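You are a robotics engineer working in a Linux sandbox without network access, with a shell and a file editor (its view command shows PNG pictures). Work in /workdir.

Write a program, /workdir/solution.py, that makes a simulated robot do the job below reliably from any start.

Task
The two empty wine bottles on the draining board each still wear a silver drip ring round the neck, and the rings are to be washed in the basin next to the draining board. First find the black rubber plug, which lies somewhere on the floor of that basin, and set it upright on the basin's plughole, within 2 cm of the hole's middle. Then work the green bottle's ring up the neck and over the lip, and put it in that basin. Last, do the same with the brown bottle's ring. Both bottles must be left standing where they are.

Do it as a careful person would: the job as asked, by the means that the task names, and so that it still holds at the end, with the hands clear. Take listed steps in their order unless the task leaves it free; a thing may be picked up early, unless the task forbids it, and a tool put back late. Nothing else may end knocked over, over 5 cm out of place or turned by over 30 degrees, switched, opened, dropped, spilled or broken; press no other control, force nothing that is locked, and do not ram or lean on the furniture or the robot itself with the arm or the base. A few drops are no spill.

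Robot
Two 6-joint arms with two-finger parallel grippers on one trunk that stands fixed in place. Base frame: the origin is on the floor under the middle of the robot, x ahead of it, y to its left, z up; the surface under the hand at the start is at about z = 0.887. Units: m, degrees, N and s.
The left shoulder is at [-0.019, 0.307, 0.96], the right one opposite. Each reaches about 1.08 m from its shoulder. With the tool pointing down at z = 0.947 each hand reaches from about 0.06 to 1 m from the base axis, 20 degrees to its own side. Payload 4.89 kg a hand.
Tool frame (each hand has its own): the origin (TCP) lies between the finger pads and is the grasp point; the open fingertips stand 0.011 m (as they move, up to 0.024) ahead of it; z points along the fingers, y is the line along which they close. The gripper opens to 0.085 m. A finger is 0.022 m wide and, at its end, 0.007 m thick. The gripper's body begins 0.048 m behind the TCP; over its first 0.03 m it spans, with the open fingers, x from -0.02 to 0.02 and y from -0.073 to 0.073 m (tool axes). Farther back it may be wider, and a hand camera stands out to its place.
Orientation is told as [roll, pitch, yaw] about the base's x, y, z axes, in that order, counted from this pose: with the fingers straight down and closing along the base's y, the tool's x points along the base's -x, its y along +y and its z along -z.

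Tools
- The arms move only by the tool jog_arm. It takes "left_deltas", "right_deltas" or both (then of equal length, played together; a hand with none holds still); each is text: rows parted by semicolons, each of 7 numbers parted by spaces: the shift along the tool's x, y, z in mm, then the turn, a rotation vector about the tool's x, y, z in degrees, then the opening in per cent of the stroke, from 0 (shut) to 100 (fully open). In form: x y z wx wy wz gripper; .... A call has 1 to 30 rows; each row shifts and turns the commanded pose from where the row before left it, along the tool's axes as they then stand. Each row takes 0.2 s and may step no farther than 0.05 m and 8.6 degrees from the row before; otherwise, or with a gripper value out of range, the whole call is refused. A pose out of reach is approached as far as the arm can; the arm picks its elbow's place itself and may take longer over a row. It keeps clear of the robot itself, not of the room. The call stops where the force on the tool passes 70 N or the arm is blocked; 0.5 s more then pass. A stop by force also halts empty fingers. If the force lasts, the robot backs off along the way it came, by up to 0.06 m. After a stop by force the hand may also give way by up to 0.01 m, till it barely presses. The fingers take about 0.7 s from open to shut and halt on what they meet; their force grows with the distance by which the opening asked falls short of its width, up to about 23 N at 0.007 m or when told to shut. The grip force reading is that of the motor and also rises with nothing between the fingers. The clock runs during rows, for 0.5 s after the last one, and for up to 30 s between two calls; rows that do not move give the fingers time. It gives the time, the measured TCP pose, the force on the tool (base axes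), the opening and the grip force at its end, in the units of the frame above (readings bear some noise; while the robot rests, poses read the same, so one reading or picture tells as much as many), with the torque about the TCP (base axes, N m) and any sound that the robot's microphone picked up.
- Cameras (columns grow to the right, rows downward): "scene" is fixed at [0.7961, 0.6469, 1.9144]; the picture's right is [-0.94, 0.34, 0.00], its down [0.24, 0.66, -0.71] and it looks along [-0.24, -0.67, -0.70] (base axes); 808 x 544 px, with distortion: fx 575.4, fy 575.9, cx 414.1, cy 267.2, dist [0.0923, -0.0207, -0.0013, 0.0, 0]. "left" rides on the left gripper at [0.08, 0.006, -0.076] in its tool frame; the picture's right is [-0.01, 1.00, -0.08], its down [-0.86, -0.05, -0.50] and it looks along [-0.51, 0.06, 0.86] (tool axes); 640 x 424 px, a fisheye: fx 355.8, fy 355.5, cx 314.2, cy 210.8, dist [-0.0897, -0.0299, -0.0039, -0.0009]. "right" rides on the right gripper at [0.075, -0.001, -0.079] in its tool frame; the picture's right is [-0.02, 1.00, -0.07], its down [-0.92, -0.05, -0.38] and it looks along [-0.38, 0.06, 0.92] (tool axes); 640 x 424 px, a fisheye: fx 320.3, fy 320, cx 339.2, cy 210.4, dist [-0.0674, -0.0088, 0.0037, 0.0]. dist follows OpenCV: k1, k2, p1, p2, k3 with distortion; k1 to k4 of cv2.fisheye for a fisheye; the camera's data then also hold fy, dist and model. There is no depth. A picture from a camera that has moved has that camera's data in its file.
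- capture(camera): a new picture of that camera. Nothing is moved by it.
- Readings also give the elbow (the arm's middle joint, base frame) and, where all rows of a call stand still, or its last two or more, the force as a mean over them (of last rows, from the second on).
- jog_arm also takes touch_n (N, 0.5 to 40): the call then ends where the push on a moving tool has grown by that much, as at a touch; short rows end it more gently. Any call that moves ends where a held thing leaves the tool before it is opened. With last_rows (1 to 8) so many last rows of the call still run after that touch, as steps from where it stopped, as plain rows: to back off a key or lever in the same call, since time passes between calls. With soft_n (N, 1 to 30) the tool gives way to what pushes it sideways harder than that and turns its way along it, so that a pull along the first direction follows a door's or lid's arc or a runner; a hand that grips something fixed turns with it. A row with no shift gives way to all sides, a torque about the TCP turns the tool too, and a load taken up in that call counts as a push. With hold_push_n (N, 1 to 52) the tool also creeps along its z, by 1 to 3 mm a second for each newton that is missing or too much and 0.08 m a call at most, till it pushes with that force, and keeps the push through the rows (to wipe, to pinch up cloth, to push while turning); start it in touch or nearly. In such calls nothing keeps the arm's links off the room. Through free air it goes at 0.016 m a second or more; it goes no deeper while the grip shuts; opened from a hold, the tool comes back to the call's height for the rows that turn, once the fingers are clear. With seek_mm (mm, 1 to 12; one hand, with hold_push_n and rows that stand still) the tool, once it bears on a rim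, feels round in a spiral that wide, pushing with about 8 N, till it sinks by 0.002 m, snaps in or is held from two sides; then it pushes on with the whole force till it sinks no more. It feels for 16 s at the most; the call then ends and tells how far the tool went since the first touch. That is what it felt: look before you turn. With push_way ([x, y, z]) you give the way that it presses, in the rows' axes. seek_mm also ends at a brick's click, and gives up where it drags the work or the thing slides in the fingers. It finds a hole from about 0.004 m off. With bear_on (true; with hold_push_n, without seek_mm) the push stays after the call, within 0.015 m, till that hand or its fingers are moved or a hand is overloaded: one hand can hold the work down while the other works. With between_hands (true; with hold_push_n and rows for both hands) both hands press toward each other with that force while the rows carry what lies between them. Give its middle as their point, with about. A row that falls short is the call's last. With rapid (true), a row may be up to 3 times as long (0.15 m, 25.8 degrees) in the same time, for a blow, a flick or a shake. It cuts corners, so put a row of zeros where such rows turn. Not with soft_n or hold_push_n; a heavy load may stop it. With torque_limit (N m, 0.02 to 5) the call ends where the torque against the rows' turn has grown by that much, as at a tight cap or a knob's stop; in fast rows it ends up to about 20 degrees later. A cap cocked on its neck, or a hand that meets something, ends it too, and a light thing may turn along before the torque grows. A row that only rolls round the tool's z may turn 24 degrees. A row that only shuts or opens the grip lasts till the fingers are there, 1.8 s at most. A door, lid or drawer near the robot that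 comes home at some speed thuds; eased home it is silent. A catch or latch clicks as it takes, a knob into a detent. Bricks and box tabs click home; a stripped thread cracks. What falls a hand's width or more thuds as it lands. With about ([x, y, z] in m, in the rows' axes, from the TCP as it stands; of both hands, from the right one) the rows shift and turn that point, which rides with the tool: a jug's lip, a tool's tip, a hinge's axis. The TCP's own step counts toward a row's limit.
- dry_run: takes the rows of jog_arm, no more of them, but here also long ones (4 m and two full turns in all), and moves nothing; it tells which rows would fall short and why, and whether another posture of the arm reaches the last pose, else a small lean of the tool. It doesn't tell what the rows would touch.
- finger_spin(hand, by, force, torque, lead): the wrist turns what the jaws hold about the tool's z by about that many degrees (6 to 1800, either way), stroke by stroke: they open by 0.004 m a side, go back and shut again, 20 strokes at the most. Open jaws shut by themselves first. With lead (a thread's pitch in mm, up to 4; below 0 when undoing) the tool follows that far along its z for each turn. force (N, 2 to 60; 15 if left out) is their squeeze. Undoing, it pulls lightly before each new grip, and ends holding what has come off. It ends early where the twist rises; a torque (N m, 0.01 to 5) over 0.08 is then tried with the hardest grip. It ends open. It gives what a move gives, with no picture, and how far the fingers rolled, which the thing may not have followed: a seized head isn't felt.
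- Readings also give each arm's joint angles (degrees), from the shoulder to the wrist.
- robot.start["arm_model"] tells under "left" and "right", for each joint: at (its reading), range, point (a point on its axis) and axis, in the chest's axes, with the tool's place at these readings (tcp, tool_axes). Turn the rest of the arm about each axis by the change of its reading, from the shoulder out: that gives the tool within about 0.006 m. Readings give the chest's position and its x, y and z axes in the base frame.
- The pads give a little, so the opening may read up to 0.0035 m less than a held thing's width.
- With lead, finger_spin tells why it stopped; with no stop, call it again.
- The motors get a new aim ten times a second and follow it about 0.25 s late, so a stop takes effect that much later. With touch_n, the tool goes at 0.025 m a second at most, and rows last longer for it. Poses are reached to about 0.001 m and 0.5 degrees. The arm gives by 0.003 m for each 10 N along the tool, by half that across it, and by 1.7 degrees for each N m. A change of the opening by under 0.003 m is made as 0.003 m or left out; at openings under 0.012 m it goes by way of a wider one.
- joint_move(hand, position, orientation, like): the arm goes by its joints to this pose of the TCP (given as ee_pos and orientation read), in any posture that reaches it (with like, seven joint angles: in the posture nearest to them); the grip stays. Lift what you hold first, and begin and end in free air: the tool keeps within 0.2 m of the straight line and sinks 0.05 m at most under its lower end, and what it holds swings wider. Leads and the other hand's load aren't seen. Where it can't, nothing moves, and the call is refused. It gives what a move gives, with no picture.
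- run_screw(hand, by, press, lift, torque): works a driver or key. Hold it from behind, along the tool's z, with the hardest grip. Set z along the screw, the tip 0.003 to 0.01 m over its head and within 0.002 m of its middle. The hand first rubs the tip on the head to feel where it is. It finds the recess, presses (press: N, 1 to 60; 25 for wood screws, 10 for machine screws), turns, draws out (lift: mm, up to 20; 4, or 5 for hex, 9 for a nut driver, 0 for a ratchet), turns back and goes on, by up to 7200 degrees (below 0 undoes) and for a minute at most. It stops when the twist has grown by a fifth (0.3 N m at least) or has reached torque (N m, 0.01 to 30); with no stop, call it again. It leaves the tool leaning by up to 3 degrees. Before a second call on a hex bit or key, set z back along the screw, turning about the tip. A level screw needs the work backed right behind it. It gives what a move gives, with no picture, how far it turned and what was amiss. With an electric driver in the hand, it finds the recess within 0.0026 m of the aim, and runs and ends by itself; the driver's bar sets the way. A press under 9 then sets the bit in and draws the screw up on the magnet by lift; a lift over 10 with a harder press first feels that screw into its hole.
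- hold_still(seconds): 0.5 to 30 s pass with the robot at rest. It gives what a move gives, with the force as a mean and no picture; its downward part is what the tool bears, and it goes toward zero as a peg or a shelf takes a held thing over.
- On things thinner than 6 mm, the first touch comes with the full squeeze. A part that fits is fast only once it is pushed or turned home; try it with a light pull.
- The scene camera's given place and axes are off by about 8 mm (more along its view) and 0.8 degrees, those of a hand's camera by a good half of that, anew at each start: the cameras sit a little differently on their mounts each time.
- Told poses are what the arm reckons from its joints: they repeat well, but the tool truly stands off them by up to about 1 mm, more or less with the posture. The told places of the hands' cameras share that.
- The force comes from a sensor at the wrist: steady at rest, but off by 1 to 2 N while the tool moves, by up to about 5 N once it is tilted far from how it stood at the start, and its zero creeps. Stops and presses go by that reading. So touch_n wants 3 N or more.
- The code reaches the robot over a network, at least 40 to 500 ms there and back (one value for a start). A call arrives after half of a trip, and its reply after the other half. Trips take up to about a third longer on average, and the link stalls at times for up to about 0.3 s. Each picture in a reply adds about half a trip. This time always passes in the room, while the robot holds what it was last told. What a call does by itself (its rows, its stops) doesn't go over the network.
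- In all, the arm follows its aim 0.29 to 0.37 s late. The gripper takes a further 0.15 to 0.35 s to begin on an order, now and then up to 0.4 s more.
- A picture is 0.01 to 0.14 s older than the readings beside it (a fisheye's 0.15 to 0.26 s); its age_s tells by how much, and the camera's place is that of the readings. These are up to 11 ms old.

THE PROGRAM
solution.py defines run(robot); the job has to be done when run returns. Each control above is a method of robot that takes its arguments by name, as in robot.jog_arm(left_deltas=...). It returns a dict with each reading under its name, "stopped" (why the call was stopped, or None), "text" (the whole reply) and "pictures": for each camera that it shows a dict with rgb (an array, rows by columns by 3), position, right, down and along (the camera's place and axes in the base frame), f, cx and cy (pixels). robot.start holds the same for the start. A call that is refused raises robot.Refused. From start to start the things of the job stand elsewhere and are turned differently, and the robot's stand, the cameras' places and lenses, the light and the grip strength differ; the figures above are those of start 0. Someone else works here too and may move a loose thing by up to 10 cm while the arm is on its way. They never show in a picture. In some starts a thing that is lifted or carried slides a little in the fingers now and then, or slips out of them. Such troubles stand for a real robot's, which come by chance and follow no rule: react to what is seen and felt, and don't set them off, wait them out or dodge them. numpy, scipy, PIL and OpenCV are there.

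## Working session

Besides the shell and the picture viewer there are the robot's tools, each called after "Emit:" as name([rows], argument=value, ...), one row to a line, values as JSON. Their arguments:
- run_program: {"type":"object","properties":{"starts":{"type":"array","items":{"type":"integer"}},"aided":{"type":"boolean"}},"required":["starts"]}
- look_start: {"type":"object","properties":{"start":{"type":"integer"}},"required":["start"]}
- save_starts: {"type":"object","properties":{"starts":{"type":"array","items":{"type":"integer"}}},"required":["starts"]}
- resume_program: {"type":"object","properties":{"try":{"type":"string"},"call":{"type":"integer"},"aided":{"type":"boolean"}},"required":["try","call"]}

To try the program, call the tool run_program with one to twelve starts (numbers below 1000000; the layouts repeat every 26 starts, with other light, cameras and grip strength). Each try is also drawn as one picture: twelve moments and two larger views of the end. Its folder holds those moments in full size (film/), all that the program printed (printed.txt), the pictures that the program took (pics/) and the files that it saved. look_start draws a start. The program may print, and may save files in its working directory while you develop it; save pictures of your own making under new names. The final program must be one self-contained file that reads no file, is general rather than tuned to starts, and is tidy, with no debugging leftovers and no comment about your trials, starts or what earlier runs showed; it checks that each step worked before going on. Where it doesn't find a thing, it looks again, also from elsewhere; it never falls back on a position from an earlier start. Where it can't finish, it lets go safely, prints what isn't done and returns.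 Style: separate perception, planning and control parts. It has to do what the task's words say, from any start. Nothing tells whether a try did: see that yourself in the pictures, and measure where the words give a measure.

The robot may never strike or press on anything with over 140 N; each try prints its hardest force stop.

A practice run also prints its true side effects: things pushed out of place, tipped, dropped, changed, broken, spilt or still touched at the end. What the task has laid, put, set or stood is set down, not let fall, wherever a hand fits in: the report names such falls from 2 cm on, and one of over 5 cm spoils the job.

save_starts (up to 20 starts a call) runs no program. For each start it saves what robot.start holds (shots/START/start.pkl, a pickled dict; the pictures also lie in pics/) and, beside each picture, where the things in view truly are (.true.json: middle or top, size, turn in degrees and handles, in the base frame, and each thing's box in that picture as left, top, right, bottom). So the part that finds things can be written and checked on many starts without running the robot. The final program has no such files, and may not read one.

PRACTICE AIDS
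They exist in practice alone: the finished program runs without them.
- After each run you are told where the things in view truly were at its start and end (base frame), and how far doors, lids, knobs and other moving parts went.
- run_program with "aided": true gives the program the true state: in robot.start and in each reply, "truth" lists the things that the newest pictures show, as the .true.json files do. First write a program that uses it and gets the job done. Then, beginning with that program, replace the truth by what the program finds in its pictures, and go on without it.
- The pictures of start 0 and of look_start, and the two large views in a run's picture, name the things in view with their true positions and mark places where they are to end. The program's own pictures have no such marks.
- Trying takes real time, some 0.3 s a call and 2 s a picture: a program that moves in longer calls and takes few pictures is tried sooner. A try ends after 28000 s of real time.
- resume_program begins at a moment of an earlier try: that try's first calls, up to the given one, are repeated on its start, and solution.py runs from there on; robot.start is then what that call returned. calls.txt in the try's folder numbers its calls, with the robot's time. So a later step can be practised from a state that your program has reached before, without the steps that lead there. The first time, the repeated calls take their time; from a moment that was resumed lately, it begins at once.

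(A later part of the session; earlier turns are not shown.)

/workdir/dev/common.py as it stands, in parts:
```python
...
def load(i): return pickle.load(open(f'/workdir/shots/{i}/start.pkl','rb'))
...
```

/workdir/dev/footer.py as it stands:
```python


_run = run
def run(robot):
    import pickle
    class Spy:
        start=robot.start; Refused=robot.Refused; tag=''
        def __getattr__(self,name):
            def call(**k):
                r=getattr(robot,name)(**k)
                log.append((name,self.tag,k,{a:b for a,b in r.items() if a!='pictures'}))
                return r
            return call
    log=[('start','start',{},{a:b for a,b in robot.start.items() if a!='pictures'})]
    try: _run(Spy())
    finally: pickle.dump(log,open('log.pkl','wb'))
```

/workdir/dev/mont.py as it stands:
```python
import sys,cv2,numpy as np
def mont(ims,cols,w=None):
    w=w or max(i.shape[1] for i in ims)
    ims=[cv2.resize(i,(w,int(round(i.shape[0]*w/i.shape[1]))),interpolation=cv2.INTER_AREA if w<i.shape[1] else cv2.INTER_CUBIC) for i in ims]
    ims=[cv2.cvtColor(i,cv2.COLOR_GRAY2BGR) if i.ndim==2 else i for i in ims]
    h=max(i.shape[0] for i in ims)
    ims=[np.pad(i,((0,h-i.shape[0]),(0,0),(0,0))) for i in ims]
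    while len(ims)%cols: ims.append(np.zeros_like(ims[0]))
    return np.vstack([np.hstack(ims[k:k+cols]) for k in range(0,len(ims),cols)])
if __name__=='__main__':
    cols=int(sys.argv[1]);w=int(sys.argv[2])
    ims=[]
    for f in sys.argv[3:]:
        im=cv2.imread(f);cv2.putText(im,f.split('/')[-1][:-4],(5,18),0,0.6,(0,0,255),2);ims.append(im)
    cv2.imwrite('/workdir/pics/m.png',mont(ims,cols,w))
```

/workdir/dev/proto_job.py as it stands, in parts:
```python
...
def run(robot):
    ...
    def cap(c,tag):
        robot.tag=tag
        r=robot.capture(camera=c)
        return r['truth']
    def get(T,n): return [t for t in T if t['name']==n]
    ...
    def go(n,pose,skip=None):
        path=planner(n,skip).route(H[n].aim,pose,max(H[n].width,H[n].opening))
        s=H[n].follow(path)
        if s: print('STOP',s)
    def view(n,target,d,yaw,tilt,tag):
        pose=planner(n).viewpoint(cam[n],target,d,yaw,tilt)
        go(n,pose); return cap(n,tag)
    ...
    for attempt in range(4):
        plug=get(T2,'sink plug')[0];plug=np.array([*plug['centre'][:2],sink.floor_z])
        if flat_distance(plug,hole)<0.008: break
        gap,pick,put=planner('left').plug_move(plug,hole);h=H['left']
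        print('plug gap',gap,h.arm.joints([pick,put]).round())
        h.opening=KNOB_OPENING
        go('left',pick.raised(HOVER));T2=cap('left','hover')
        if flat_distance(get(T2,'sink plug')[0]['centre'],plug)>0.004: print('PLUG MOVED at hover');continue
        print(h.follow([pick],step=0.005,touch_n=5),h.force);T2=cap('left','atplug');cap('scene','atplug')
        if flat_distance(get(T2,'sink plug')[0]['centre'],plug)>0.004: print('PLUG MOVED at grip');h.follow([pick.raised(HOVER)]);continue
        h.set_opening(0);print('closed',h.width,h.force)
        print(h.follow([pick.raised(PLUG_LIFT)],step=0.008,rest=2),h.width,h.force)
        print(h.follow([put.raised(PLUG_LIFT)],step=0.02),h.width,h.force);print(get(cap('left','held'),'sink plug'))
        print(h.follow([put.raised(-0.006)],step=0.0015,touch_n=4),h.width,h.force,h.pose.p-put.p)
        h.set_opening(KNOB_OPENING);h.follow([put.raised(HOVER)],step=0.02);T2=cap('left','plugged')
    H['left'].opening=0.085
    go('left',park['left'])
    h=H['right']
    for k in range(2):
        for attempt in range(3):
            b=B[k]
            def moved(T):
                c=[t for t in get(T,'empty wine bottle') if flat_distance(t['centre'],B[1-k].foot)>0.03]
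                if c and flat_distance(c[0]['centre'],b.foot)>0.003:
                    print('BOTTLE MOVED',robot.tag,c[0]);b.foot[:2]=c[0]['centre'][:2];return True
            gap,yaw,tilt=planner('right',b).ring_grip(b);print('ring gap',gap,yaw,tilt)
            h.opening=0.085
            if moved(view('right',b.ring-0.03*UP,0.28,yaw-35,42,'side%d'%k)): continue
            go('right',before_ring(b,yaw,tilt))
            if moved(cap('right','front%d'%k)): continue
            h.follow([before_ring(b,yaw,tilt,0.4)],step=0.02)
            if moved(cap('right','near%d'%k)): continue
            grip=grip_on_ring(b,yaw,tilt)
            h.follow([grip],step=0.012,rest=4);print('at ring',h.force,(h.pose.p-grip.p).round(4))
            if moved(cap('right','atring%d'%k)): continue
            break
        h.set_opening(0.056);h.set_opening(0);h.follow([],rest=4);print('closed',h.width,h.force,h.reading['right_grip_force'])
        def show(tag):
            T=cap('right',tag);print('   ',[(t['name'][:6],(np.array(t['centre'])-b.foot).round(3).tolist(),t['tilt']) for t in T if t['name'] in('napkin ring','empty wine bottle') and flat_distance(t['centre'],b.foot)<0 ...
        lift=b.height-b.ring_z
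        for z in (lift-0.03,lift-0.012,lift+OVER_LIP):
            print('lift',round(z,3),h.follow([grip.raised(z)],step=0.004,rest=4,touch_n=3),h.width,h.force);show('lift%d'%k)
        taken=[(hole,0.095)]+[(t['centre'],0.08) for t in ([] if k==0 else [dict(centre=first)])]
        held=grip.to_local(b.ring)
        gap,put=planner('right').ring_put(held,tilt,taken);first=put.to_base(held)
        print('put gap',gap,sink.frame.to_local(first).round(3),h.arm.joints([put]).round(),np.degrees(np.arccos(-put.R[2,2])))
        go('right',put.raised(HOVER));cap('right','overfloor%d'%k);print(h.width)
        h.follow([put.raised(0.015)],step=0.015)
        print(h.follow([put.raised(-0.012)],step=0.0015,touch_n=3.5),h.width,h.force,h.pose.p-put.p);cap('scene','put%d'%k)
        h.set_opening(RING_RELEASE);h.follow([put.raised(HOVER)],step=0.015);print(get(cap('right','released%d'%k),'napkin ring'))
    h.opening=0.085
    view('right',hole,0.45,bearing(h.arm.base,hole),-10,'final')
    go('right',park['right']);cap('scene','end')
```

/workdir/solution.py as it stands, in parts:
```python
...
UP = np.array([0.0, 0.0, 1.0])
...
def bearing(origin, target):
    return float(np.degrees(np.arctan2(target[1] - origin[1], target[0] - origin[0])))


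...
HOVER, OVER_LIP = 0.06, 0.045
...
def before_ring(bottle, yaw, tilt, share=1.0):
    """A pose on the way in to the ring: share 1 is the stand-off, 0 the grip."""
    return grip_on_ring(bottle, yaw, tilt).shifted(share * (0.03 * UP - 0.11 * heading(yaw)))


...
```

```bash
cd /workdir; cat >> dev/common.py <<'E'
def loadrun(d):
    """list of dict(tag,cam,pic,reading,truth,call)"""
    d=d if d.startswith('/') else '/workdir/runs/'+d
    log=pickle.load(open(d+'/log.pkl','rb'));out=[];reading=None
    for k,(name,tag,args,r) in enumerate(log):
        if 't' in r: reading=r
        for c in (('scene','left','right') if name=='start' else [args['camera']] if name=='capture' else []):
            p=json.load(open(f'{d}/pics/{k:03d}_{c}.json'));p={a:(np.array(b) if isinstance(b,list) else b) for a,b in p.items()}
            p['rgb']=cv2.imread(f'{d}/pics/{k:03d}_{c}.png')[:,:,::-1].copy()
            out.append(dict(tag=tag,cam=c,pic=p,reading=reading,truth=r.get('truth'),call=k))
    return out
E
cat > dev/show.py <<'E'
import sys
from common import *
from mont import mont
d,cols,w=sys.argv[1],int(sys.argv[2]),int(sys.argv[3]);sel=sys.argv[4:]
ims=[]
for dd in d.split(','):
  for s in loadrun(dd):
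    if not sel or s['tag'] in sel or s['cam'] in sel or str(s['call']) in sel:
        im=s['pic']['rgb'][:,:,::-1].copy();cv2.putText(im,f"{dd[4:]} {s['call']} {s['tag']}",(5,25),0,0.8,(0,0,255),2);ims.append(im)
cv2.imwrite('/workdir/pics/m.png',mont(ims,cols,w))
E
cd dev; head -12 ../runs/004_start1/printed.txt | cut -c1-250; python3 show.py 004_start1 4 420 board basin floor hover atplug held plugged side0 front0 near0 atring0 lift0 overfloor0 put0 released0 side1 front1 near1 final end
```

```text
spout [{'name': 'mixer spout', 'centre': [0.983, 0.252, 0.945], 'handles': [[0.936, 0.23, 0.956]], 'moves': 'turns', 'axis': [0.0, 0.0, 1.0], 'pivot': [1.082, 0.297, 0.978], 'now': 19.0, 'shut_open': [-45.0, 45.0]}]
plug gap 0.031131290519907186 [[ 17.  70.  47.  96. 104. -33.]
 [ 20.  83.  19.  80. 103. -30.]]
None [-0.2  0.2  0.3]
closed 0.0199 [-0.05  0.11  0.86]
None 0.0199 [-0.19  0.01 -0.65]
None 0.0199 [-0.3  0.4 -0.5]
[{'name': 'sink plug', 'centre': [0.792, 0.075, 0.668], 'size': [0.066, 0.066, 0.029], 'yaw': -96.0, 'tilt': 0, 'foot_top_z': [0.654, 0.683]}]
stopped in row 9 (left hand): the force on the tool changed by as much as was asked; the commanded pose now lies on the row's line, as far along as the tool got 0.0199 [ 1.1 -0.3  0.3] [-0.00020285 -0.00010458  0.00720538]
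ring gap 0.06466759938791361 11.185376627812957 45
at ring [-0.19 -0.33 -0.78] [ 0.0003 -0.0001  0.001 ]
closed 0.0496 [-0.74  0.39 -0.86] 34.7Traceback (most recent call last):
  File "/workdir/dev/show.py", line 7, in <module>
    for s in loadrun(dd):
             ~~~~~~~^^^^
  File "/workdir/dev/common.py", line 48, in loadrun
    p=json.load(open(f'{d}/pics/{k:03d}_{c}.json'));p={a:(np.array(b) if isinstance(b,list) else b) for a,b in p.items()}
                ~~~~^^^^^^^^^^^^^^^^^^^^^^^^^^^^^^
FileNotFoundError: [Errno 2] No such file or directory: '/workdir/runs/004_start1/pics/006_left.json'
```

View /workdir/pics/m.png

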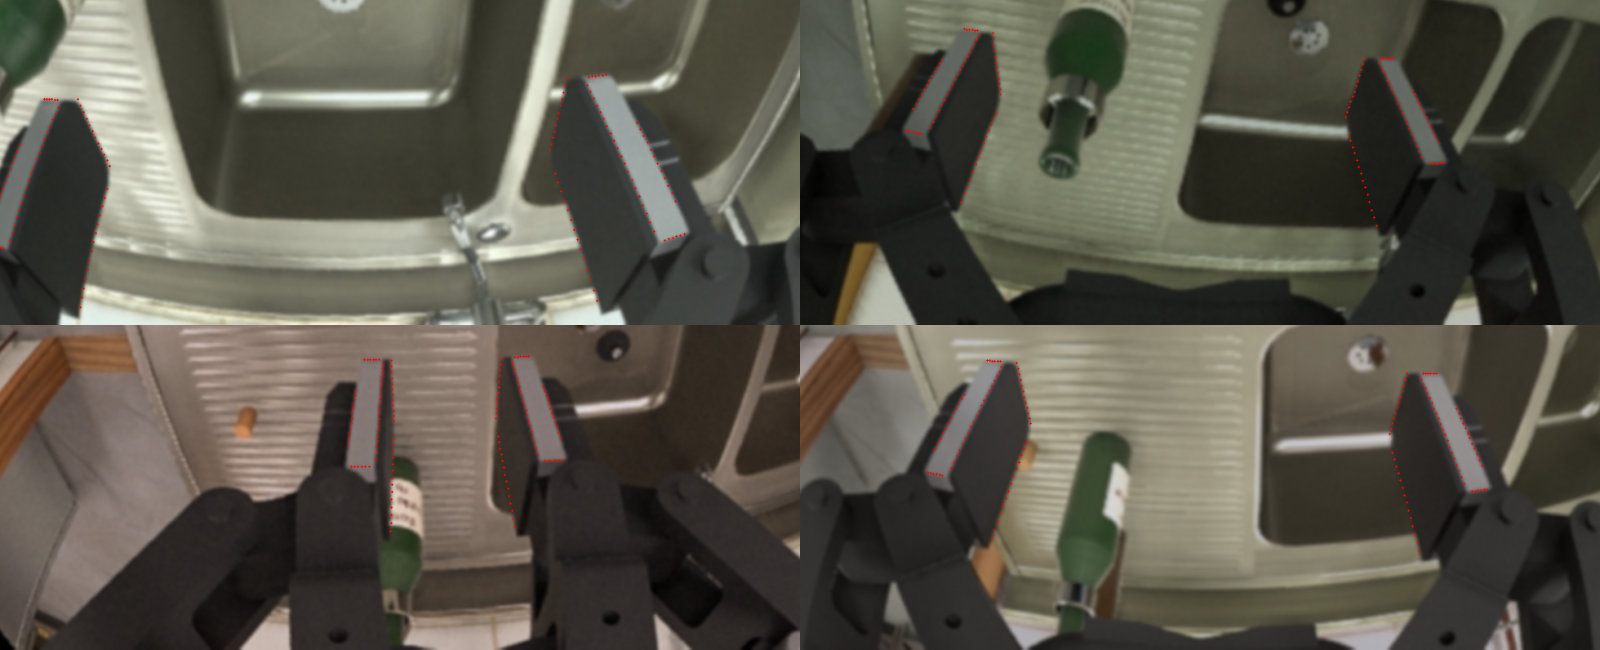

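```bash
cd /workdir; ls runs/004_start1/pics | tr '\n' ' '; grep -c capture runs/004_start1/calls.txt; ls -la runs/004_start1
```

```text
000_left.json 000_left.png 000_right.json 000_right.png 000_scene.json 000_scene.png 002_right.json 002_right.png 004_right.json 004_right.png 007_left.json 007_left.png 009_left.json 009_left.png 011_left.json 011_left.png 014_left.json 014_left.png 015_scene.json 015_scene.png 020_left.json 020_left.png 025_left.json 025_left.png 029_right.json 029_right.png 031_right.json 031_right.png 034_right.json 034_right.png 036_right.json 036_right.png 042_right.json 042_right.png 045_right.json 045_right.png 048_right.json 048_right.png 051_right.json 051_right.png 055_scene.json 055_scene.png 058_right.json 058_right.png 061_right.json 061_right.png 063_right.json 063_right.png 065_right.json 065_right.png 068_right.json 068_right.png 074_right.json 074_right.png 077_right.json 077_right.png 079_right.json 079_right.png 082_right.json 082_right.png 085_scene.json 085_scene.png 088_right.json 088_right.png 091_right.json 091_right.png 093_scene.json 093_scene.png 31
total 1808
drwxr-xr-x 4 agent agent    4096 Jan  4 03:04 .
drwxr-xr-x 7 agent agent    4096 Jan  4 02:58 ..
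-rw-r--r-- 1 agent agent    1365 Jan  1  1970 calls.txt
drwxr-xr-x 2 agent agent    4096 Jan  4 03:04 film
-rw-r--r-- 1 agent agent 1583999 Jan  1  1970 film.png
-rw-r--r-- 1 agent agent  201046 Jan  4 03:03 log.pkl
drwxr-xr-x 2 agent agent    4096 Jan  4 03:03 pics
-rw-r--r-- 1 agent agent    3001 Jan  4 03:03 printed.txt
-rw-r--r-- 1 agent agent   36048 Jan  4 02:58 solution.py
```

```bash
cd /workdir/dev; python3 - <<'E'
s=open('common.py').read()
s=s.replace("out=[];reading=None","out=[];reading=None;fs=sorted((f[:-4] for f in glob.glob(d+'/pics/*.png') if '/000_' not in f),key=lambda f:int(f.split('/')[-1].split('_')[0]))")
s=s.replace("            p=json.load(open(f'{d}/pics/{k:03d}_{c}.json'))","            f=f'{d}/pics/000_{c}' if name=='start' else fs.pop(0);assert f.endswith(c)\n            p=json.load(open(f+'.json'))").replace("cv2.imread(f'{d}/pics/{k:03d}_{c}.png')","cv2.imread(f+'.png')")
open('common.py','w').write(s)
E
python3 show.py 004_start1 4 400 board basin floor hover atplug held plugged side0 front0 near0 atring0 lift0 overfloor0 put0 released0 side1 front1 near1 final end
```

```text
(no output)
```

View /workdir/pics/m.png

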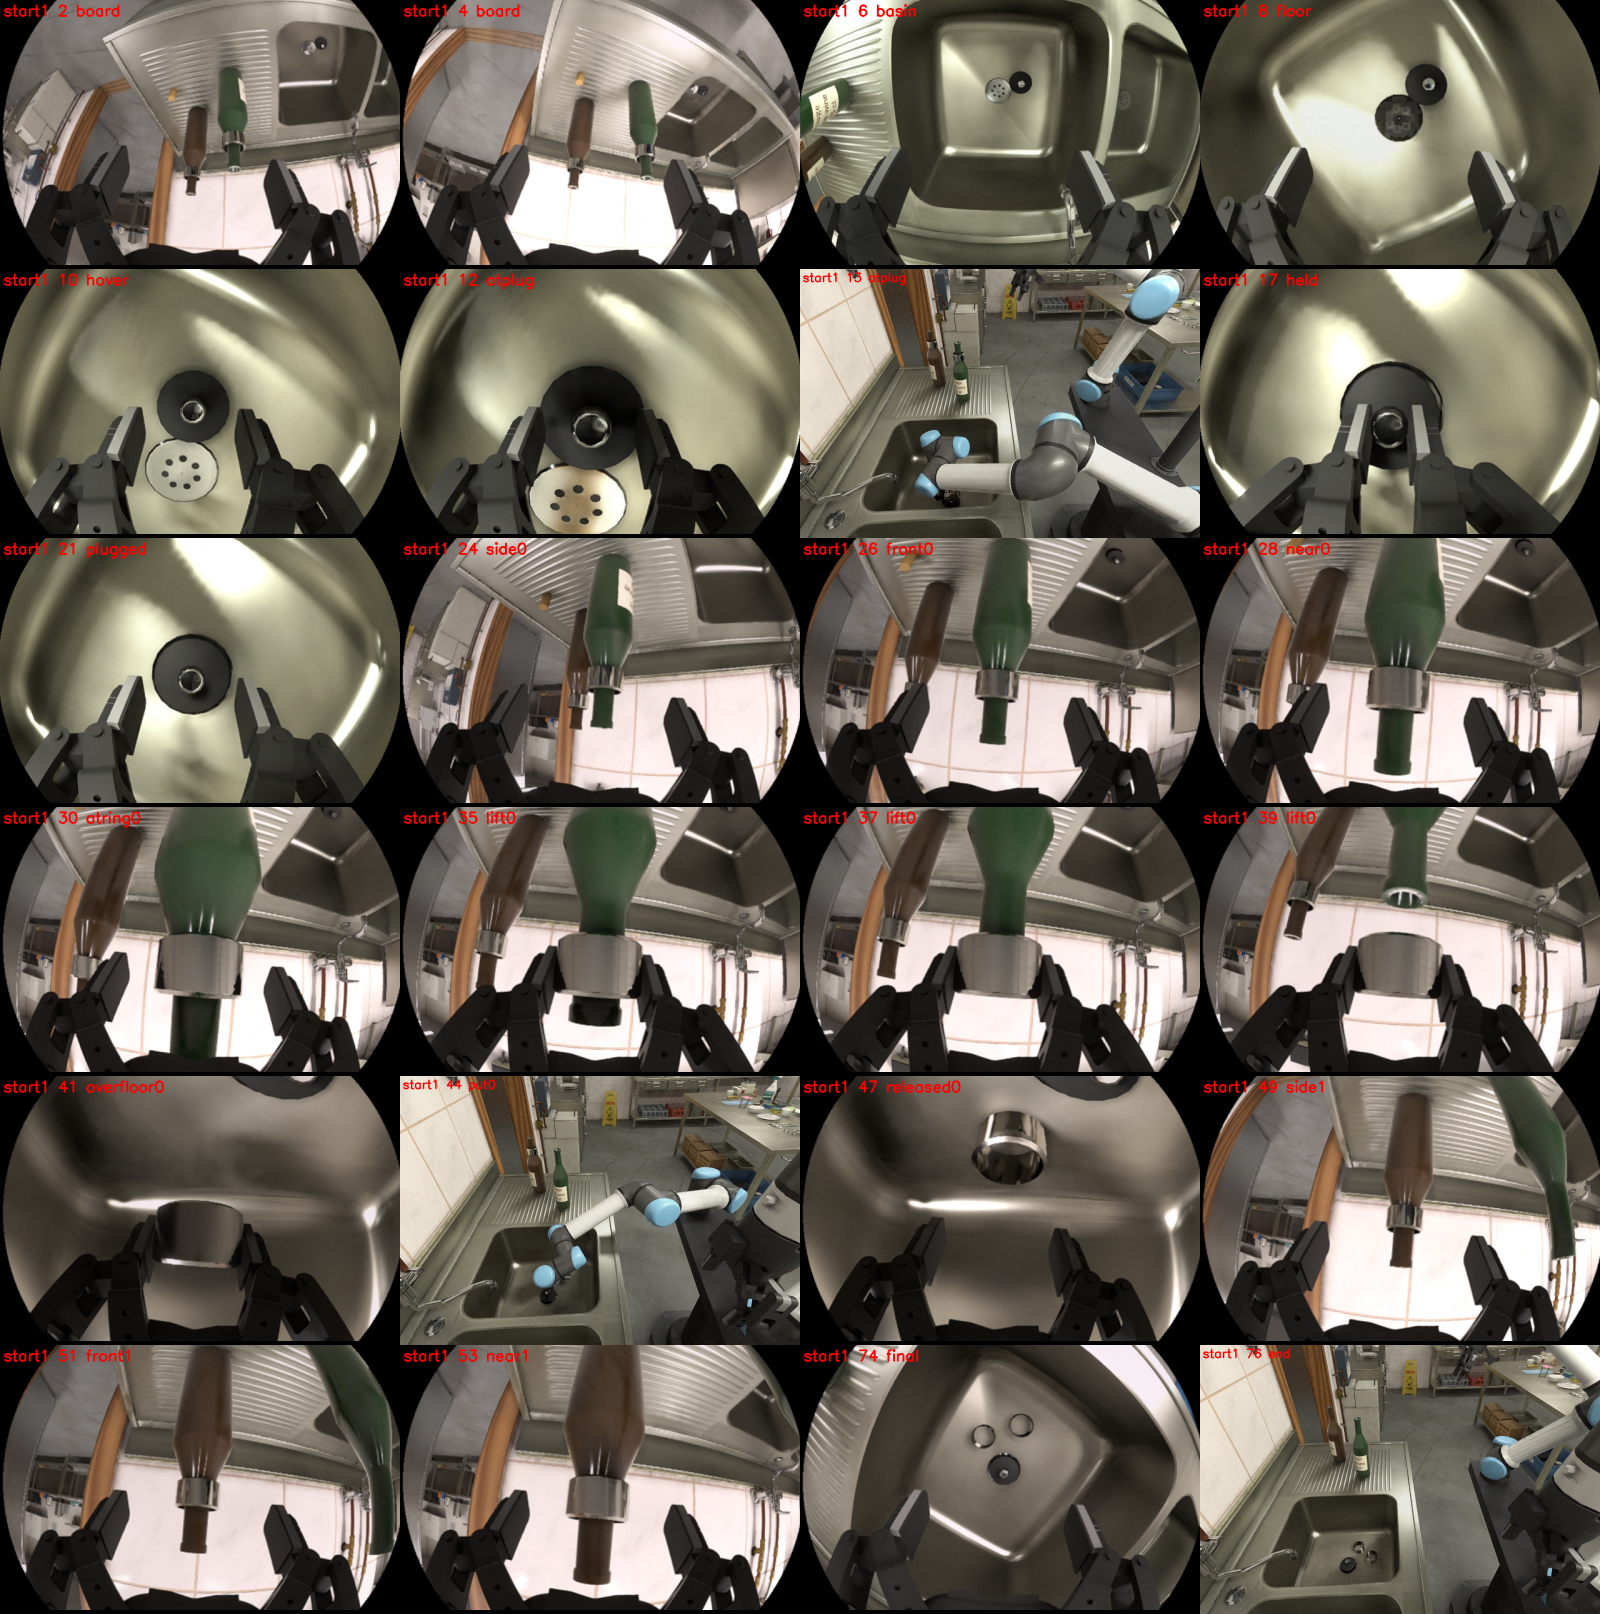

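```bash
cd /workdir; python3 - <<'E'
s=open('dev/proto_job.py').read()
s=s.replace("""            go('right',before_ring(b,yaw,tilt))""","""            if moved(view('right',b.ring-0.03*UP,0.28,yaw+35,42,'side%d'%k)): continue
            go('right',before_ring(b,yaw,tilt))""")
s=s.replace("for z in (lift-0.03,lift-0.012,lift+OVER_LIP)","for z in (lift-0.012,lift+OVER_LIP)")
s=s.replace("    h=H['right']\n","    h=H['right'];view('right',hole,0.45,bearing(h.arm.base,hole),-10,'before');cap('scene','before')\n")
s=s.replace("-10,'final')","-10,'final');cap('scene','final');view('right',board,0.56,sink.yaw-20,25,'board2')").replace(";cap('scene','end')","").replace(";cap('scene','put%d'%k)","").replace(";cap('scene','atplug')","")
s=s.replace("print('STOP',s)","print('STOP',robot.tag,s)")
s="""import builtins
def print(*a):
    with open('notes.txt','a') as f: builtins.print(*a,file=f)
    if any(w in str(a[0]) for w in ('MOVED','STOP')): builtins.print(*[str(x)[:200] for x in a])
"""+s
open('dev/proto_job.py','w').write(s)
E
cat parts/10* parts/15* parts/20* parts/40* parts/50* dev/proto_job.py dev/footer.py > solution.py
```

```text
(no output)
```

Emit:
run_program(starts=[0,2,3,4,5,6,8,10,11,12,14,15], aided=true)

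```text
start 0: the program ran to its end; ended at 156 s after 79 calls; force stops 0; side effects: none; picture: runs/005_start0/film.png
truly, at the start (base frame, m): sink plug middle [0.62, -0.041, 0.661], turned 50.0 degrees; right sink bowl plughole top [0.747, 0.015, 0.647], turned -94.0 degrees; napkin ring middle [0.525, -0.224, 1.115], turned 180.0 degrees; right sink bowl middle [0.747, 0.015, 0.761], turned -94.0 degrees; napkin ring middle [0.517, -0.522, 1.115], turned 172.0 degrees; empty wine bottle middle [0.525, -0.224, 1.031], turned 180.0 degrees; empty wine bottle middle [0.517, -0.522, 1.031], turned 172.0 degrees; wine cork middle [0.45, -0.49, 0.908], turned -60.0 degrees
truly, at the end (base frame, m): sink plug middle [0.747, 0.014, 0.667], turned 50.0 degrees; right sink bowl plughole top [0.747, 0.015, 0.647], turned -94.0 degrees; napkin ring middle [0.618, 0.06, 0.661], turned 48.0 degrees; right sink bowl middle [0.747, 0.015, 0.761], turned -94.0 degrees; napkin ring middle [0.798, 0.095, 0.661], turned 171.0 degrees; empty wine bottle middle [0.525, -0.224, 1.031], turned 180.0 degrees; empty wine bottle middle [0.517, -0.522, 1.031], turned 172.0 degrees; wine cork middle [0.45, -0.49, 0.908], turned -60.0 degrees
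truly, parts that move: mixer spout turns from -45 (shut) to 45 (open) degrees: 19 at the start, 19 to 19 on the way, 19 at the end; mixer lever turns from 0 (shut) to 28 (open) degrees: -0 at the start, -0 to -0 on the way, -0 at the end; mixer head turns from -60 (shut) to 60 (open) degrees: -60 at the start, -60 to -60 on the way, -60 at the end

start 2: the program ran to its end; ended at 140 s after 78 calls; force stops 0; side effects: none; picture: runs/005_start2/film.png
truly, at the start (base frame, m): sink plug middle [0.718, 0.11, 0.671], turned 41.0 degrees; right sink bowl plughole top [0.775, 0.16, 0.656], turned -83.0 degrees; napkin ring middle [0.815, -0.176, 1.117], turned 130.0 degrees; right sink bowl middle [0.775, 0.16, 0.77], turned -83.0 degrees; napkin ring middle [0.971, -0.218, 1.117], turned 141.0 degrees; empty wine bottle middle [0.815, -0.176, 1.032], turned 130.0 degrees; empty wine bottle middle [0.971, -0.218, 1.032], turned 141.0 degrees
truly, at the end (base frame, m): sink plug middle [0.776, 0.159, 0.678], turned 41.0 degrees; right sink bowl plughole top [0.775, 0.16, 0.656], turned -83.0 degrees; napkin ring middle [0.649, 0.087, 0.672], turned 0.0 degrees; right sink bowl middle [0.775, 0.16, 0.77], turned -83.0 degrees; napkin ring middle [0.634, 0.202, 0.672], turned -96.0 degrees; empty wine bottle middle [0.815, -0.176, 1.032], turned 131.0 degrees; empty wine bottle middle [0.971, -0.218, 1.032], turned 141.0 degrees
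truly, parts that move: mixer spout turns from -45 (shut) to 45 (open) degrees: 19 at the start, 19 to 19 on the way, 19 at the end; mixer lever turns from 0 (shut) to 28 (open) degrees: -0 at the start, -0 to -0 on the way, -0 at the end; mixer head turns from -60 (shut) to 60 (open) degrees: -60 at the start, -60 to -60 on the way, -60 at the end; extractor switch turns from -10 (shut) to 10 (open) degrees: -10 at the start, -10 to -10 on the way, -10 at the end

start 3: the program ran to its end; ended at 147 s after 78 calls; force stops 0; side effects: none; picture: runs/005_start3/film.png
truly, at the start (base frame, m): sink plug middle [0.703, -0.11, 0.666], turned -137.0 degrees; right sink bowl plughole top [0.776, -0.057, 0.652], turned -95.0 degrees; napkin ring middle [0.564, -0.375, 1.114], turned -115.0 degrees; right sink bowl middle [0.776, -0.057, 0.766], turned -95.0 degrees; napkin ring middle [0.725, -0.613, 1.114], turned 159.0 degrees; empty wine bottle middle [0.564, -0.375, 1.034], turned -115.0 degrees; empty wine bottle middle [0.725, -0.613, 1.034], turned 159.0 degrees
truly, at the end (base frame, m): sink plug middle [0.776, -0.057, 0.673], turned -145.0 degrees; right sink bowl plughole top [0.776, -0.057, 0.652], turned -95.0 degrees; napkin ring middle [0.883, -0.072, 0.666], turned -165.0 degrees; right sink bowl middle [0.776, -0.057, 0.766], turned -95.0 degrees; napkin ring middle [0.811, -0.149, 0.666], turned 91.0 degrees; empty wine bottle middle [0.564, -0.375, 1.034], turned -115.0 degrees; empty wine bottle middle [0.725, -0.613, 1.034], turned 159.0 degrees
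truly, parts that move: mixer spout turns from -45 (shut) to 45 (open) degrees: 19 at the start, 19 to 19 on the way, 19 at the end; mixer lever turns from 0 (shut) to 28 (open) degrees: -0 at the start, -0 to -0 on the way, -0 at the end; mixer head turns from -60 (shut) to 60 (open) degrees: -60 at the start, -60 to -60 on the way, -60 at the end; extractor switch turns from -10 (shut) to 10 (open) degrees: -10 at the start, -10 to -10 on the way, -10 at the end

start 4: the program ran to its end; ended at 140 s after 79 calls; force stops 0; side effects: none; picture: runs/005_start4/film.png
truly, at the start (base frame, m): sink plug middle [0.751, 0.217, 0.654], turned 71.0 degrees; right sink bowl plughole top [0.735, 0.108, 0.639], turned -86.0 degrees; napkin ring middle [0.556, -0.375, 1.134], turned -124.0 degrees; right sink bowl middle [0.735, 0.108, 0.753], turned -86.0 degrees; napkin ring middle [0.702, -0.426, 1.134], turned 86.0 degrees; empty wine bottle middle [0.556, -0.375, 1.036], turned -124.0 degrees; empty wine bottle middle [0.702, -0.426, 1.036], turned 86.0 degrees
truly, at the end (base frame, m): sink plug middle [0.734, 0.108, 0.66], turned 95.0 degrees; right sink bowl plughole top [0.735, 0.108, 0.639], turned -86.0 degrees; napkin ring middle [0.698, 0.021, 0.655], turned 151.0 degrees; right sink bowl middle [0.735, 0.108, 0.753], turned -86.0 degrees; napkin ring middle [0.632, 0.077, 0.655], turned -63.0 degrees; empty wine bottle middle [0.556, -0.374, 1.036], turned -124.0 degrees; empty wine bottle middle [0.702, -0.425, 1.036], turned 86.0 degrees
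truly, parts that move: mixer spout turns from -45 (shut) to 45 (open) degrees: 19 at the start, 19 to 19 on the way, 19 at the end; mixer lever turns from 0 (shut) to 28 (open) degrees: -0 at the start, -0 to -0 on the way, -0 at the end; mixer head turns from -60 (shut) to 60 (open) degrees: -60 at the start, -60 to -60 on the way, -60 at the end; extractor switch turns from -10 (shut) to 10 (open) degrees: -10 at the start, -10 to -10 on the way, -10 at the end

start 5: the program ran to its end; ended at 156 s after 78 calls; force stops 0; side effects: none; picture: runs/005_start5/film.png
truly, at the start (base frame, m): sink plug middle [0.795, 0.06, 0.667], turned -84.0 degrees; right sink bowl plughole top [0.734, 0.007, 0.652], turned -88.0 degrees; napkin ring middle [0.847, -0.323, 1.125], turned -96.0 degrees; right sink bowl middle [0.734, 0.007, 0.766], turned -88.0 degrees; napkin ring middle [1.016, -0.34, 1.125], turned -45.0 degrees; empty wine bottle middle [0.847, -0.323, 1.037], turned -96.0 degrees; empty wine bottle middle [1.016, -0.34, 1.037], turned -45.0 degrees
truly, at the end (base frame, m): sink plug middle [0.734, 0.008, 0.674], turned -84.0 degrees; right sink bowl plughole top [0.734, 0.007, 0.652], turned -88.0 degrees; napkin ring middle [0.837, 0.015, 0.668], turned -142.0 degrees; right sink bowl middle [0.734, 0.007, 0.766], turned -88.0 degrees; napkin ring middle [0.812, -0.076, 0.668], turned -160.0 degrees; empty wine bottle middle [0.847, -0.323, 1.037], turned -96.0 degrees; empty wine bottle middle [1.015, -0.339, 1.037], turned -45.0 degrees
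truly, parts that move: mixer spout turns from -45 (shut) to 45 (open) degrees: 19 at the start, 19 to 19 on the way, 19 at the end; mixer lever turns from 0 (shut) to 28 (open) degrees: -0 at the start, -0 to -0 on the way, -0 at the end; mixer head turns from -60 (shut) to 60 (open) degrees: -60 at the start, -60 to -60 on the way, -60 at the end; extractor switch turns from -10 (shut) to 10 (open) degrees: -10 at the start, -10 to -10 on the way, -10 at the end

start 6: the program ran to its end; ended at 135 s after 78 calls; force stops 0; side effects: none; picture: runs/005_start6/film.png
truly, at the start (base frame, m): sink plug middle [0.792, 0.072, 0.669], turned -118.0 degrees; right sink bowl plughole top [0.747, -0.037, 0.655], turned -95.0 degrees; napkin ring middle [0.772, -0.328, 1.112], turned -1.0 degrees; right sink bowl middle [0.747, -0.037, 0.769], turned -95.0 degrees; napkin ring middle [0.901, -0.414, 1.112], turned -30.0 degrees; empty wine bottle middle [0.772, -0.328, 1.03], turned -1.0 degrees; empty wine bottle middle [0.901, -0.414, 1.03], turned -30.0 degrees
truly, at the end (base frame, m): sink plug middle [0.742, -0.031, 0.673], turned -118.0 degrees; right sink bowl plughole top [0.747, -0.037, 0.655], turned -95.0 degrees; napkin ring middle [0.773, -0.33, 1.112], turned 41.0 degrees; right sink bowl middle [0.747, -0.037, 0.769], turned -95.0 degrees; napkin ring middle [0.85, -0.077, 0.67], turned -120.0 degrees; empty wine bottle middle [0.772, -0.328, 1.03], turned -1.0 degrees; empty wine bottle middle [0.901, -0.414, 1.03], turned -29.0 degrees
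truly, parts that move: mixer spout turns from -45 (shut) to 45 (open) degrees: 19 at the start, 19 to 19 on the way, 19 at the end; mixer lever turns from 0 (shut) to 28 (open) degrees: -0 at the start, -0 to -0 on the way, -0 at the end; mixer head turns from -60 (shut) to 60 (open) degrees: -60 at the start, -60 to -60 on the way, -60 at the end; extractor switch turns from -10 (shut) to 10 (open) degrees: -10 at the start, -10 to -10 on the way, -10 at the end

start 8: the program ran to its end; ended at 134 s after 78 calls; force stops 0; side effects: none; picture: runs/005_start8/film.png
truly, at the start (base frame, m): sink plug middle [0.65, -0.035, 0.657], turned 146.0 degrees; right sink bowl plughole top [0.788, 0.008, 0.642], turned -93.0 degrees; napkin ring middle [0.761, -0.323, 1.099], turned 85.0 degrees; right sink bowl middle [0.788, 0.008, 0.756], turned -93.0 degrees; napkin ring middle [0.918, -0.479, 1.099], turned 180.0 degrees; empty wine bottle middle [0.761, -0.323, 1.016], turned 85.0 degrees; empty wine bottle middle [0.918, -0.479, 1.016], turned 180.0 degrees; wine cork middle [0.662, -0.518, 0.903], turned -69.0 degrees
truly, at the end (base frame, m): sink plug middle [0.788, 0.007, 0.664], turned 146.0 degrees; right sink bowl plughole top [0.788, 0.008, 0.642], turned -93.0 degrees; napkin ring middle [0.739, -0.073, 0.658], turned -32.0 degrees; right sink bowl middle [0.788, 0.008, 0.756], turned -93.0 degrees; napkin ring middle [0.656, 0.102, 0.658], turned -12.0 degrees; empty wine bottle middle [0.761, -0.323, 1.016], turned 85.0 degrees; empty wine bottle middle [0.918, -0.48, 1.016], turned 180.0 degrees
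truly, parts that move: mixer spout turns from -45 (shut) to 45 (open) degrees: 19 at the start, 19 to 19 on the way, 19 at the end; mixer lever turns from 0 (shut) to 28 (open) degrees: -0 at the start, -0 to -0 on the way, -0 at the end; mixer head turns from -60 (shut) to 60 (open) degrees: -60 at the start, -60 to -60 on the way, -60 at the end; extractor switch turns from -10 (shut) to 10 (open) degrees: -10 at the start, -10 to -10 on the way, -10 at the end

start 10: the program ran to its end; ended at 134 s after 79 calls; force stops 0; side effects: none; picture: runs/005_start10/film.png
truly, at the start (base frame, m): sink plug middle [0.683, 0.075, 0.665], turned 36.0 degrees; right sink bowl plughole top [0.807, 0.092, 0.65], turned -87.0 degrees; napkin ring middle [0.806, -0.313, 1.14], turned 156.0 degrees; right sink bowl middle [0.807, 0.092, 0.764], turned -87.0 degrees; napkin ring middle [1.009, -0.339, 1.14], turned 94.0 degrees; empty wine bottle middle [0.806, -0.313, 1.047], turned 156.0 degrees; empty wine bottle middle [1.009, -0.339, 1.047], turned 94.0 degrees
truly, at the end (base frame, m): sink plug middle [0.808, 0.091, 0.672], turned 36.0 degrees; right sink bowl plughole top [0.807, 0.092, 0.65], turned -87.0 degrees; right sink bowl middle [0.807, 0.092, 0.764], turned -87.0 degrees; napkin ring middle [0.667, 0.166, 0.666], turned -146.0 degrees; empty wine bottle middle [0.806, -0.313, 1.047], turned 156.0 degrees; empty wine bottle middle [1.009, -0.339, 1.047], turned 94.0 degrees
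truly, parts that move: mixer spout turns from -45 (shut) to 45 (open) degrees: 19 at the start, 19 to 19 on the way, 19 at the end; mixer lever turns from 0 (shut) to 28 (open) degrees: -0 at the start, -0 to -0 on the way, -0 at the end; mixer head turns from -60 (shut) to 60 (open) degrees: -60 at the start, -60 to -60 on the way, -60 at the end; extractor switch turns from -10 (shut) to 10 (open) degrees: -10 at the start, -10 to -10 on the way, -10 at the end

start 11: the program ran to its end; ended at 143 s after 90 calls; force stops 0; side effects: none; picture: runs/005_start11/film.png
truly, at the start (base frame, m): sink plug middle [0.643, 0.28, 0.656], turned 54.0 degrees; right sink bowl plughole top [0.67, 0.153, 0.642], turned -85.0 degrees; napkin ring middle [0.586, -0.24, 1.127], turned 28.0 degrees; right sink bowl middle [0.67, 0.153, 0.756], turned -85.0 degrees; napkin ring middle [0.755, -0.318, 1.127], turned 156.0 degrees; empty wine bottle middle [0.586, -0.24, 1.034], turned 28.0 degrees; empty wine bottle middle [0.755, -0.318, 1.034], turned 156.0 degrees; wine cork middle [0.509, -0.402, 0.902], turned -124.0 degrees
truly, at the end (base frame, m): sink plug middle [0.671, 0.153, 0.662], turned 46.0 degrees; right sink bowl plughole top [0.67, 0.153, 0.642], turned -85.0 degrees; right sink bowl middle [0.67, 0.153, 0.756], turned -85.0 degrees; napkin ring middle [0.531, 0.226, 0.658], turned -61.0 degrees; empty wine bottle middle [0.586, -0.24, 1.034], turned 28.0 degrees; empty wine bottle middle [0.755, -0.318, 1.034], turned 156.0 degrees
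truly, parts that move: mixer spout turns from -45 (shut) to 45 (open) degrees: 19 at the start, 19 to 19 on the way, 19 at the end; mixer lever turns from 0 (shut) to 28 (open) degrees: -0 at the start, -0 to -0 on the way, -0 at the end; mixer head turns from -60 (shut) to 60 (open) degrees: -60 at the start, -60 to -60 on the way, -60 at the end; extractor switch turns from -10 (shut) to 10 (open) degrees: -10 at the start, -10 to -10 on the way, -10 at the end

start 12: the program ran to its end; ended at 137 s after 78 calls; force stops 0; side effects: none; picture: runs/005_start12/film.png
truly, at the start (base frame, m): sink plug middle [0.682, 0.024, 0.658], turned -119.0 degrees; right sink bowl plughole top [0.729, 0.102, 0.644], turned -86.0 degrees; napkin ring middle [0.814, -0.346, 1.127], turned 107.0 degrees; right sink bowl middle [0.729, 0.102, 0.758], turned -86.0 degrees; napkin ring middle [0.984, -0.476, 1.127], turned 79.0 degrees; empty wine bottle middle [0.814, -0.346, 1.039], turned 107.0 degrees; empty wine bottle middle [0.984, -0.476, 1.039], turned 79.0 degrees
truly, at the end (base frame, m): sink plug middle [0.73, 0.102, 0.665], turned -119.0 degrees; right sink bowl plughole top [0.729, 0.102, 0.644], turned -86.0 degrees; napkin ring middle [0.691, 0.017, 0.66], turned 16.0 degrees; right sink bowl middle [0.729, 0.102, 0.758], turned -86.0 degrees; napkin ring middle [0.629, 0.071, 0.66], turned -46.0 degrees; empty wine bottle middle [0.814, -0.346, 1.039], turned 107.0 degrees; empty wine bottle middle [0.984, -0.474, 1.039], turned 79.0 degrees
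truly, parts that move: mixer spout turns from -45 (shut) to 45 (open) degrees: 19 at the start, 19 to 19 on the way, 19 at the end; mixer lever turns from 0 (shut) to 28 (open) degrees: -0 at the start, -0 to -0 on the way, -0 at the end; mixer head turns from -60 (shut) to 60 (open) degrees: -60 at the start, -60 to -60 on the way, -60 at the end; extractor switch turns from -10 (shut) to 10 (open) degrees: -10 at the start, -10 to -10 on the way, -10 at the end

start 14: the program ran to its end; ended at 134 s after 78 calls; force stops 0; side effects: none; picture: runs/005_start14/film.png
truly, at the start (base frame, m): sink plug middle [0.754, 0.113, 0.653], turned 2.0 degrees; right sink bowl plughole top [0.783, 0.057, 0.639], turned -90.0 degrees; napkin ring middle [0.674, -0.459, 1.106], turned 92.0 degrees; right sink bowl middle [0.783, 0.057, 0.753], turned -90.0 degrees; napkin ring middle [0.908, -0.525, 1.106], turned 135.0 degrees; empty wine bottle middle [0.674, -0.459, 1.02], turned 92.0 degrees; empty wine bottle middle [0.908, -0.525, 1.02], turned 135.0 degrees
truly, at the end (base frame, m): sink plug middle [0.784, 0.058, 0.66], turned 2.0 degrees; right sink bowl plughole top [0.783, 0.057, 0.639], turned -90.0 degrees; napkin ring middle [0.738, -0.022, 0.654], turned 17.0 degrees; right sink bowl middle [0.783, 0.057, 0.753], turned -90.0 degrees; napkin ring middle [0.649, 0.142, 0.654], turned -76.0 degrees; empty wine bottle middle [0.674, -0.459, 1.02], turned 92.0 degrees; empty wine bottle middle [0.908, -0.525, 1.02], turned 135.0 degrees
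truly, parts that move: mixer spout turns from -45 (shut) to 45 (open) degrees: 19 at the start, 19 to 19 on the way, 19 at the end; mixer lever turns from 0 (shut) to 28 (open) degrees: -0 at the start, -0 to -0 on the way, -0 at the end; mixer head turns from -60 (shut) to 60 (open) degrees: -60 at the start, -60 to -60 on the way, -60 at the end; extractor switch turns from -10 (shut) to 10 (open) degrees: -10 at the start, -10 to -10 on the way, -10 at the end

start 15: the program ran to its end; ended at 144 s after 78 calls; force stops 0; side effects: none; picture: runs/005_start15/film.png
truly, at the start (base frame, m): sink plug middle [0.841, 0.198, 0.655], turned 83.0 degrees; right sink bowl plughole top [0.766, 0.085, 0.641], turned -85.0 degrees; napkin ring middle [0.721, -0.279, 1.115], turned 2.0 degrees; right sink bowl middle [0.766, 0.085, 0.755], turned -85.0 degrees; napkin ring middle [0.846, -0.432, 1.115], turned 10.0 degrees; empty wine bottle middle [0.721, -0.279, 1.03], turned 2.0 degrees; empty wine bottle middle [0.846, -0.432, 1.03], turned 10.0 degrees
truly, at the end (base frame, m): sink plug middle [0.766, 0.085, 0.662], turned 115.0 degrees; right sink bowl plughole top [0.766, 0.085, 0.641], turned -85.0 degrees; napkin ring middle [0.731, -0.004, 0.655], turned -92.0 degrees; right sink bowl middle [0.766, 0.085, 0.755], turned -85.0 degrees; empty wine bottle middle [0.72, -0.279, 1.03], turned 2.0 degrees; empty wine bottle middle [0.846, -0.432, 1.03], turned 10.0 degrees
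truly, parts that move: mixer spout turns from -45 (shut) to 45 (open) degrees: 19 at the start, 19 to 19 on the way, 19 at the end; mixer lever turns from 0 (shut) to 28 (open) degrees: -0 at the start, -0 to -0 on the way, -0 at the end; mixer head turns from -60 (shut) to 60 (open) degrees: -60 at the start, -60 to -60 on the way, -60 at the end; extractor switch turns from -10 (shut) to 10 (open) degrees: -10 at the start, -10 to -10 on the way, -10 at the end
```

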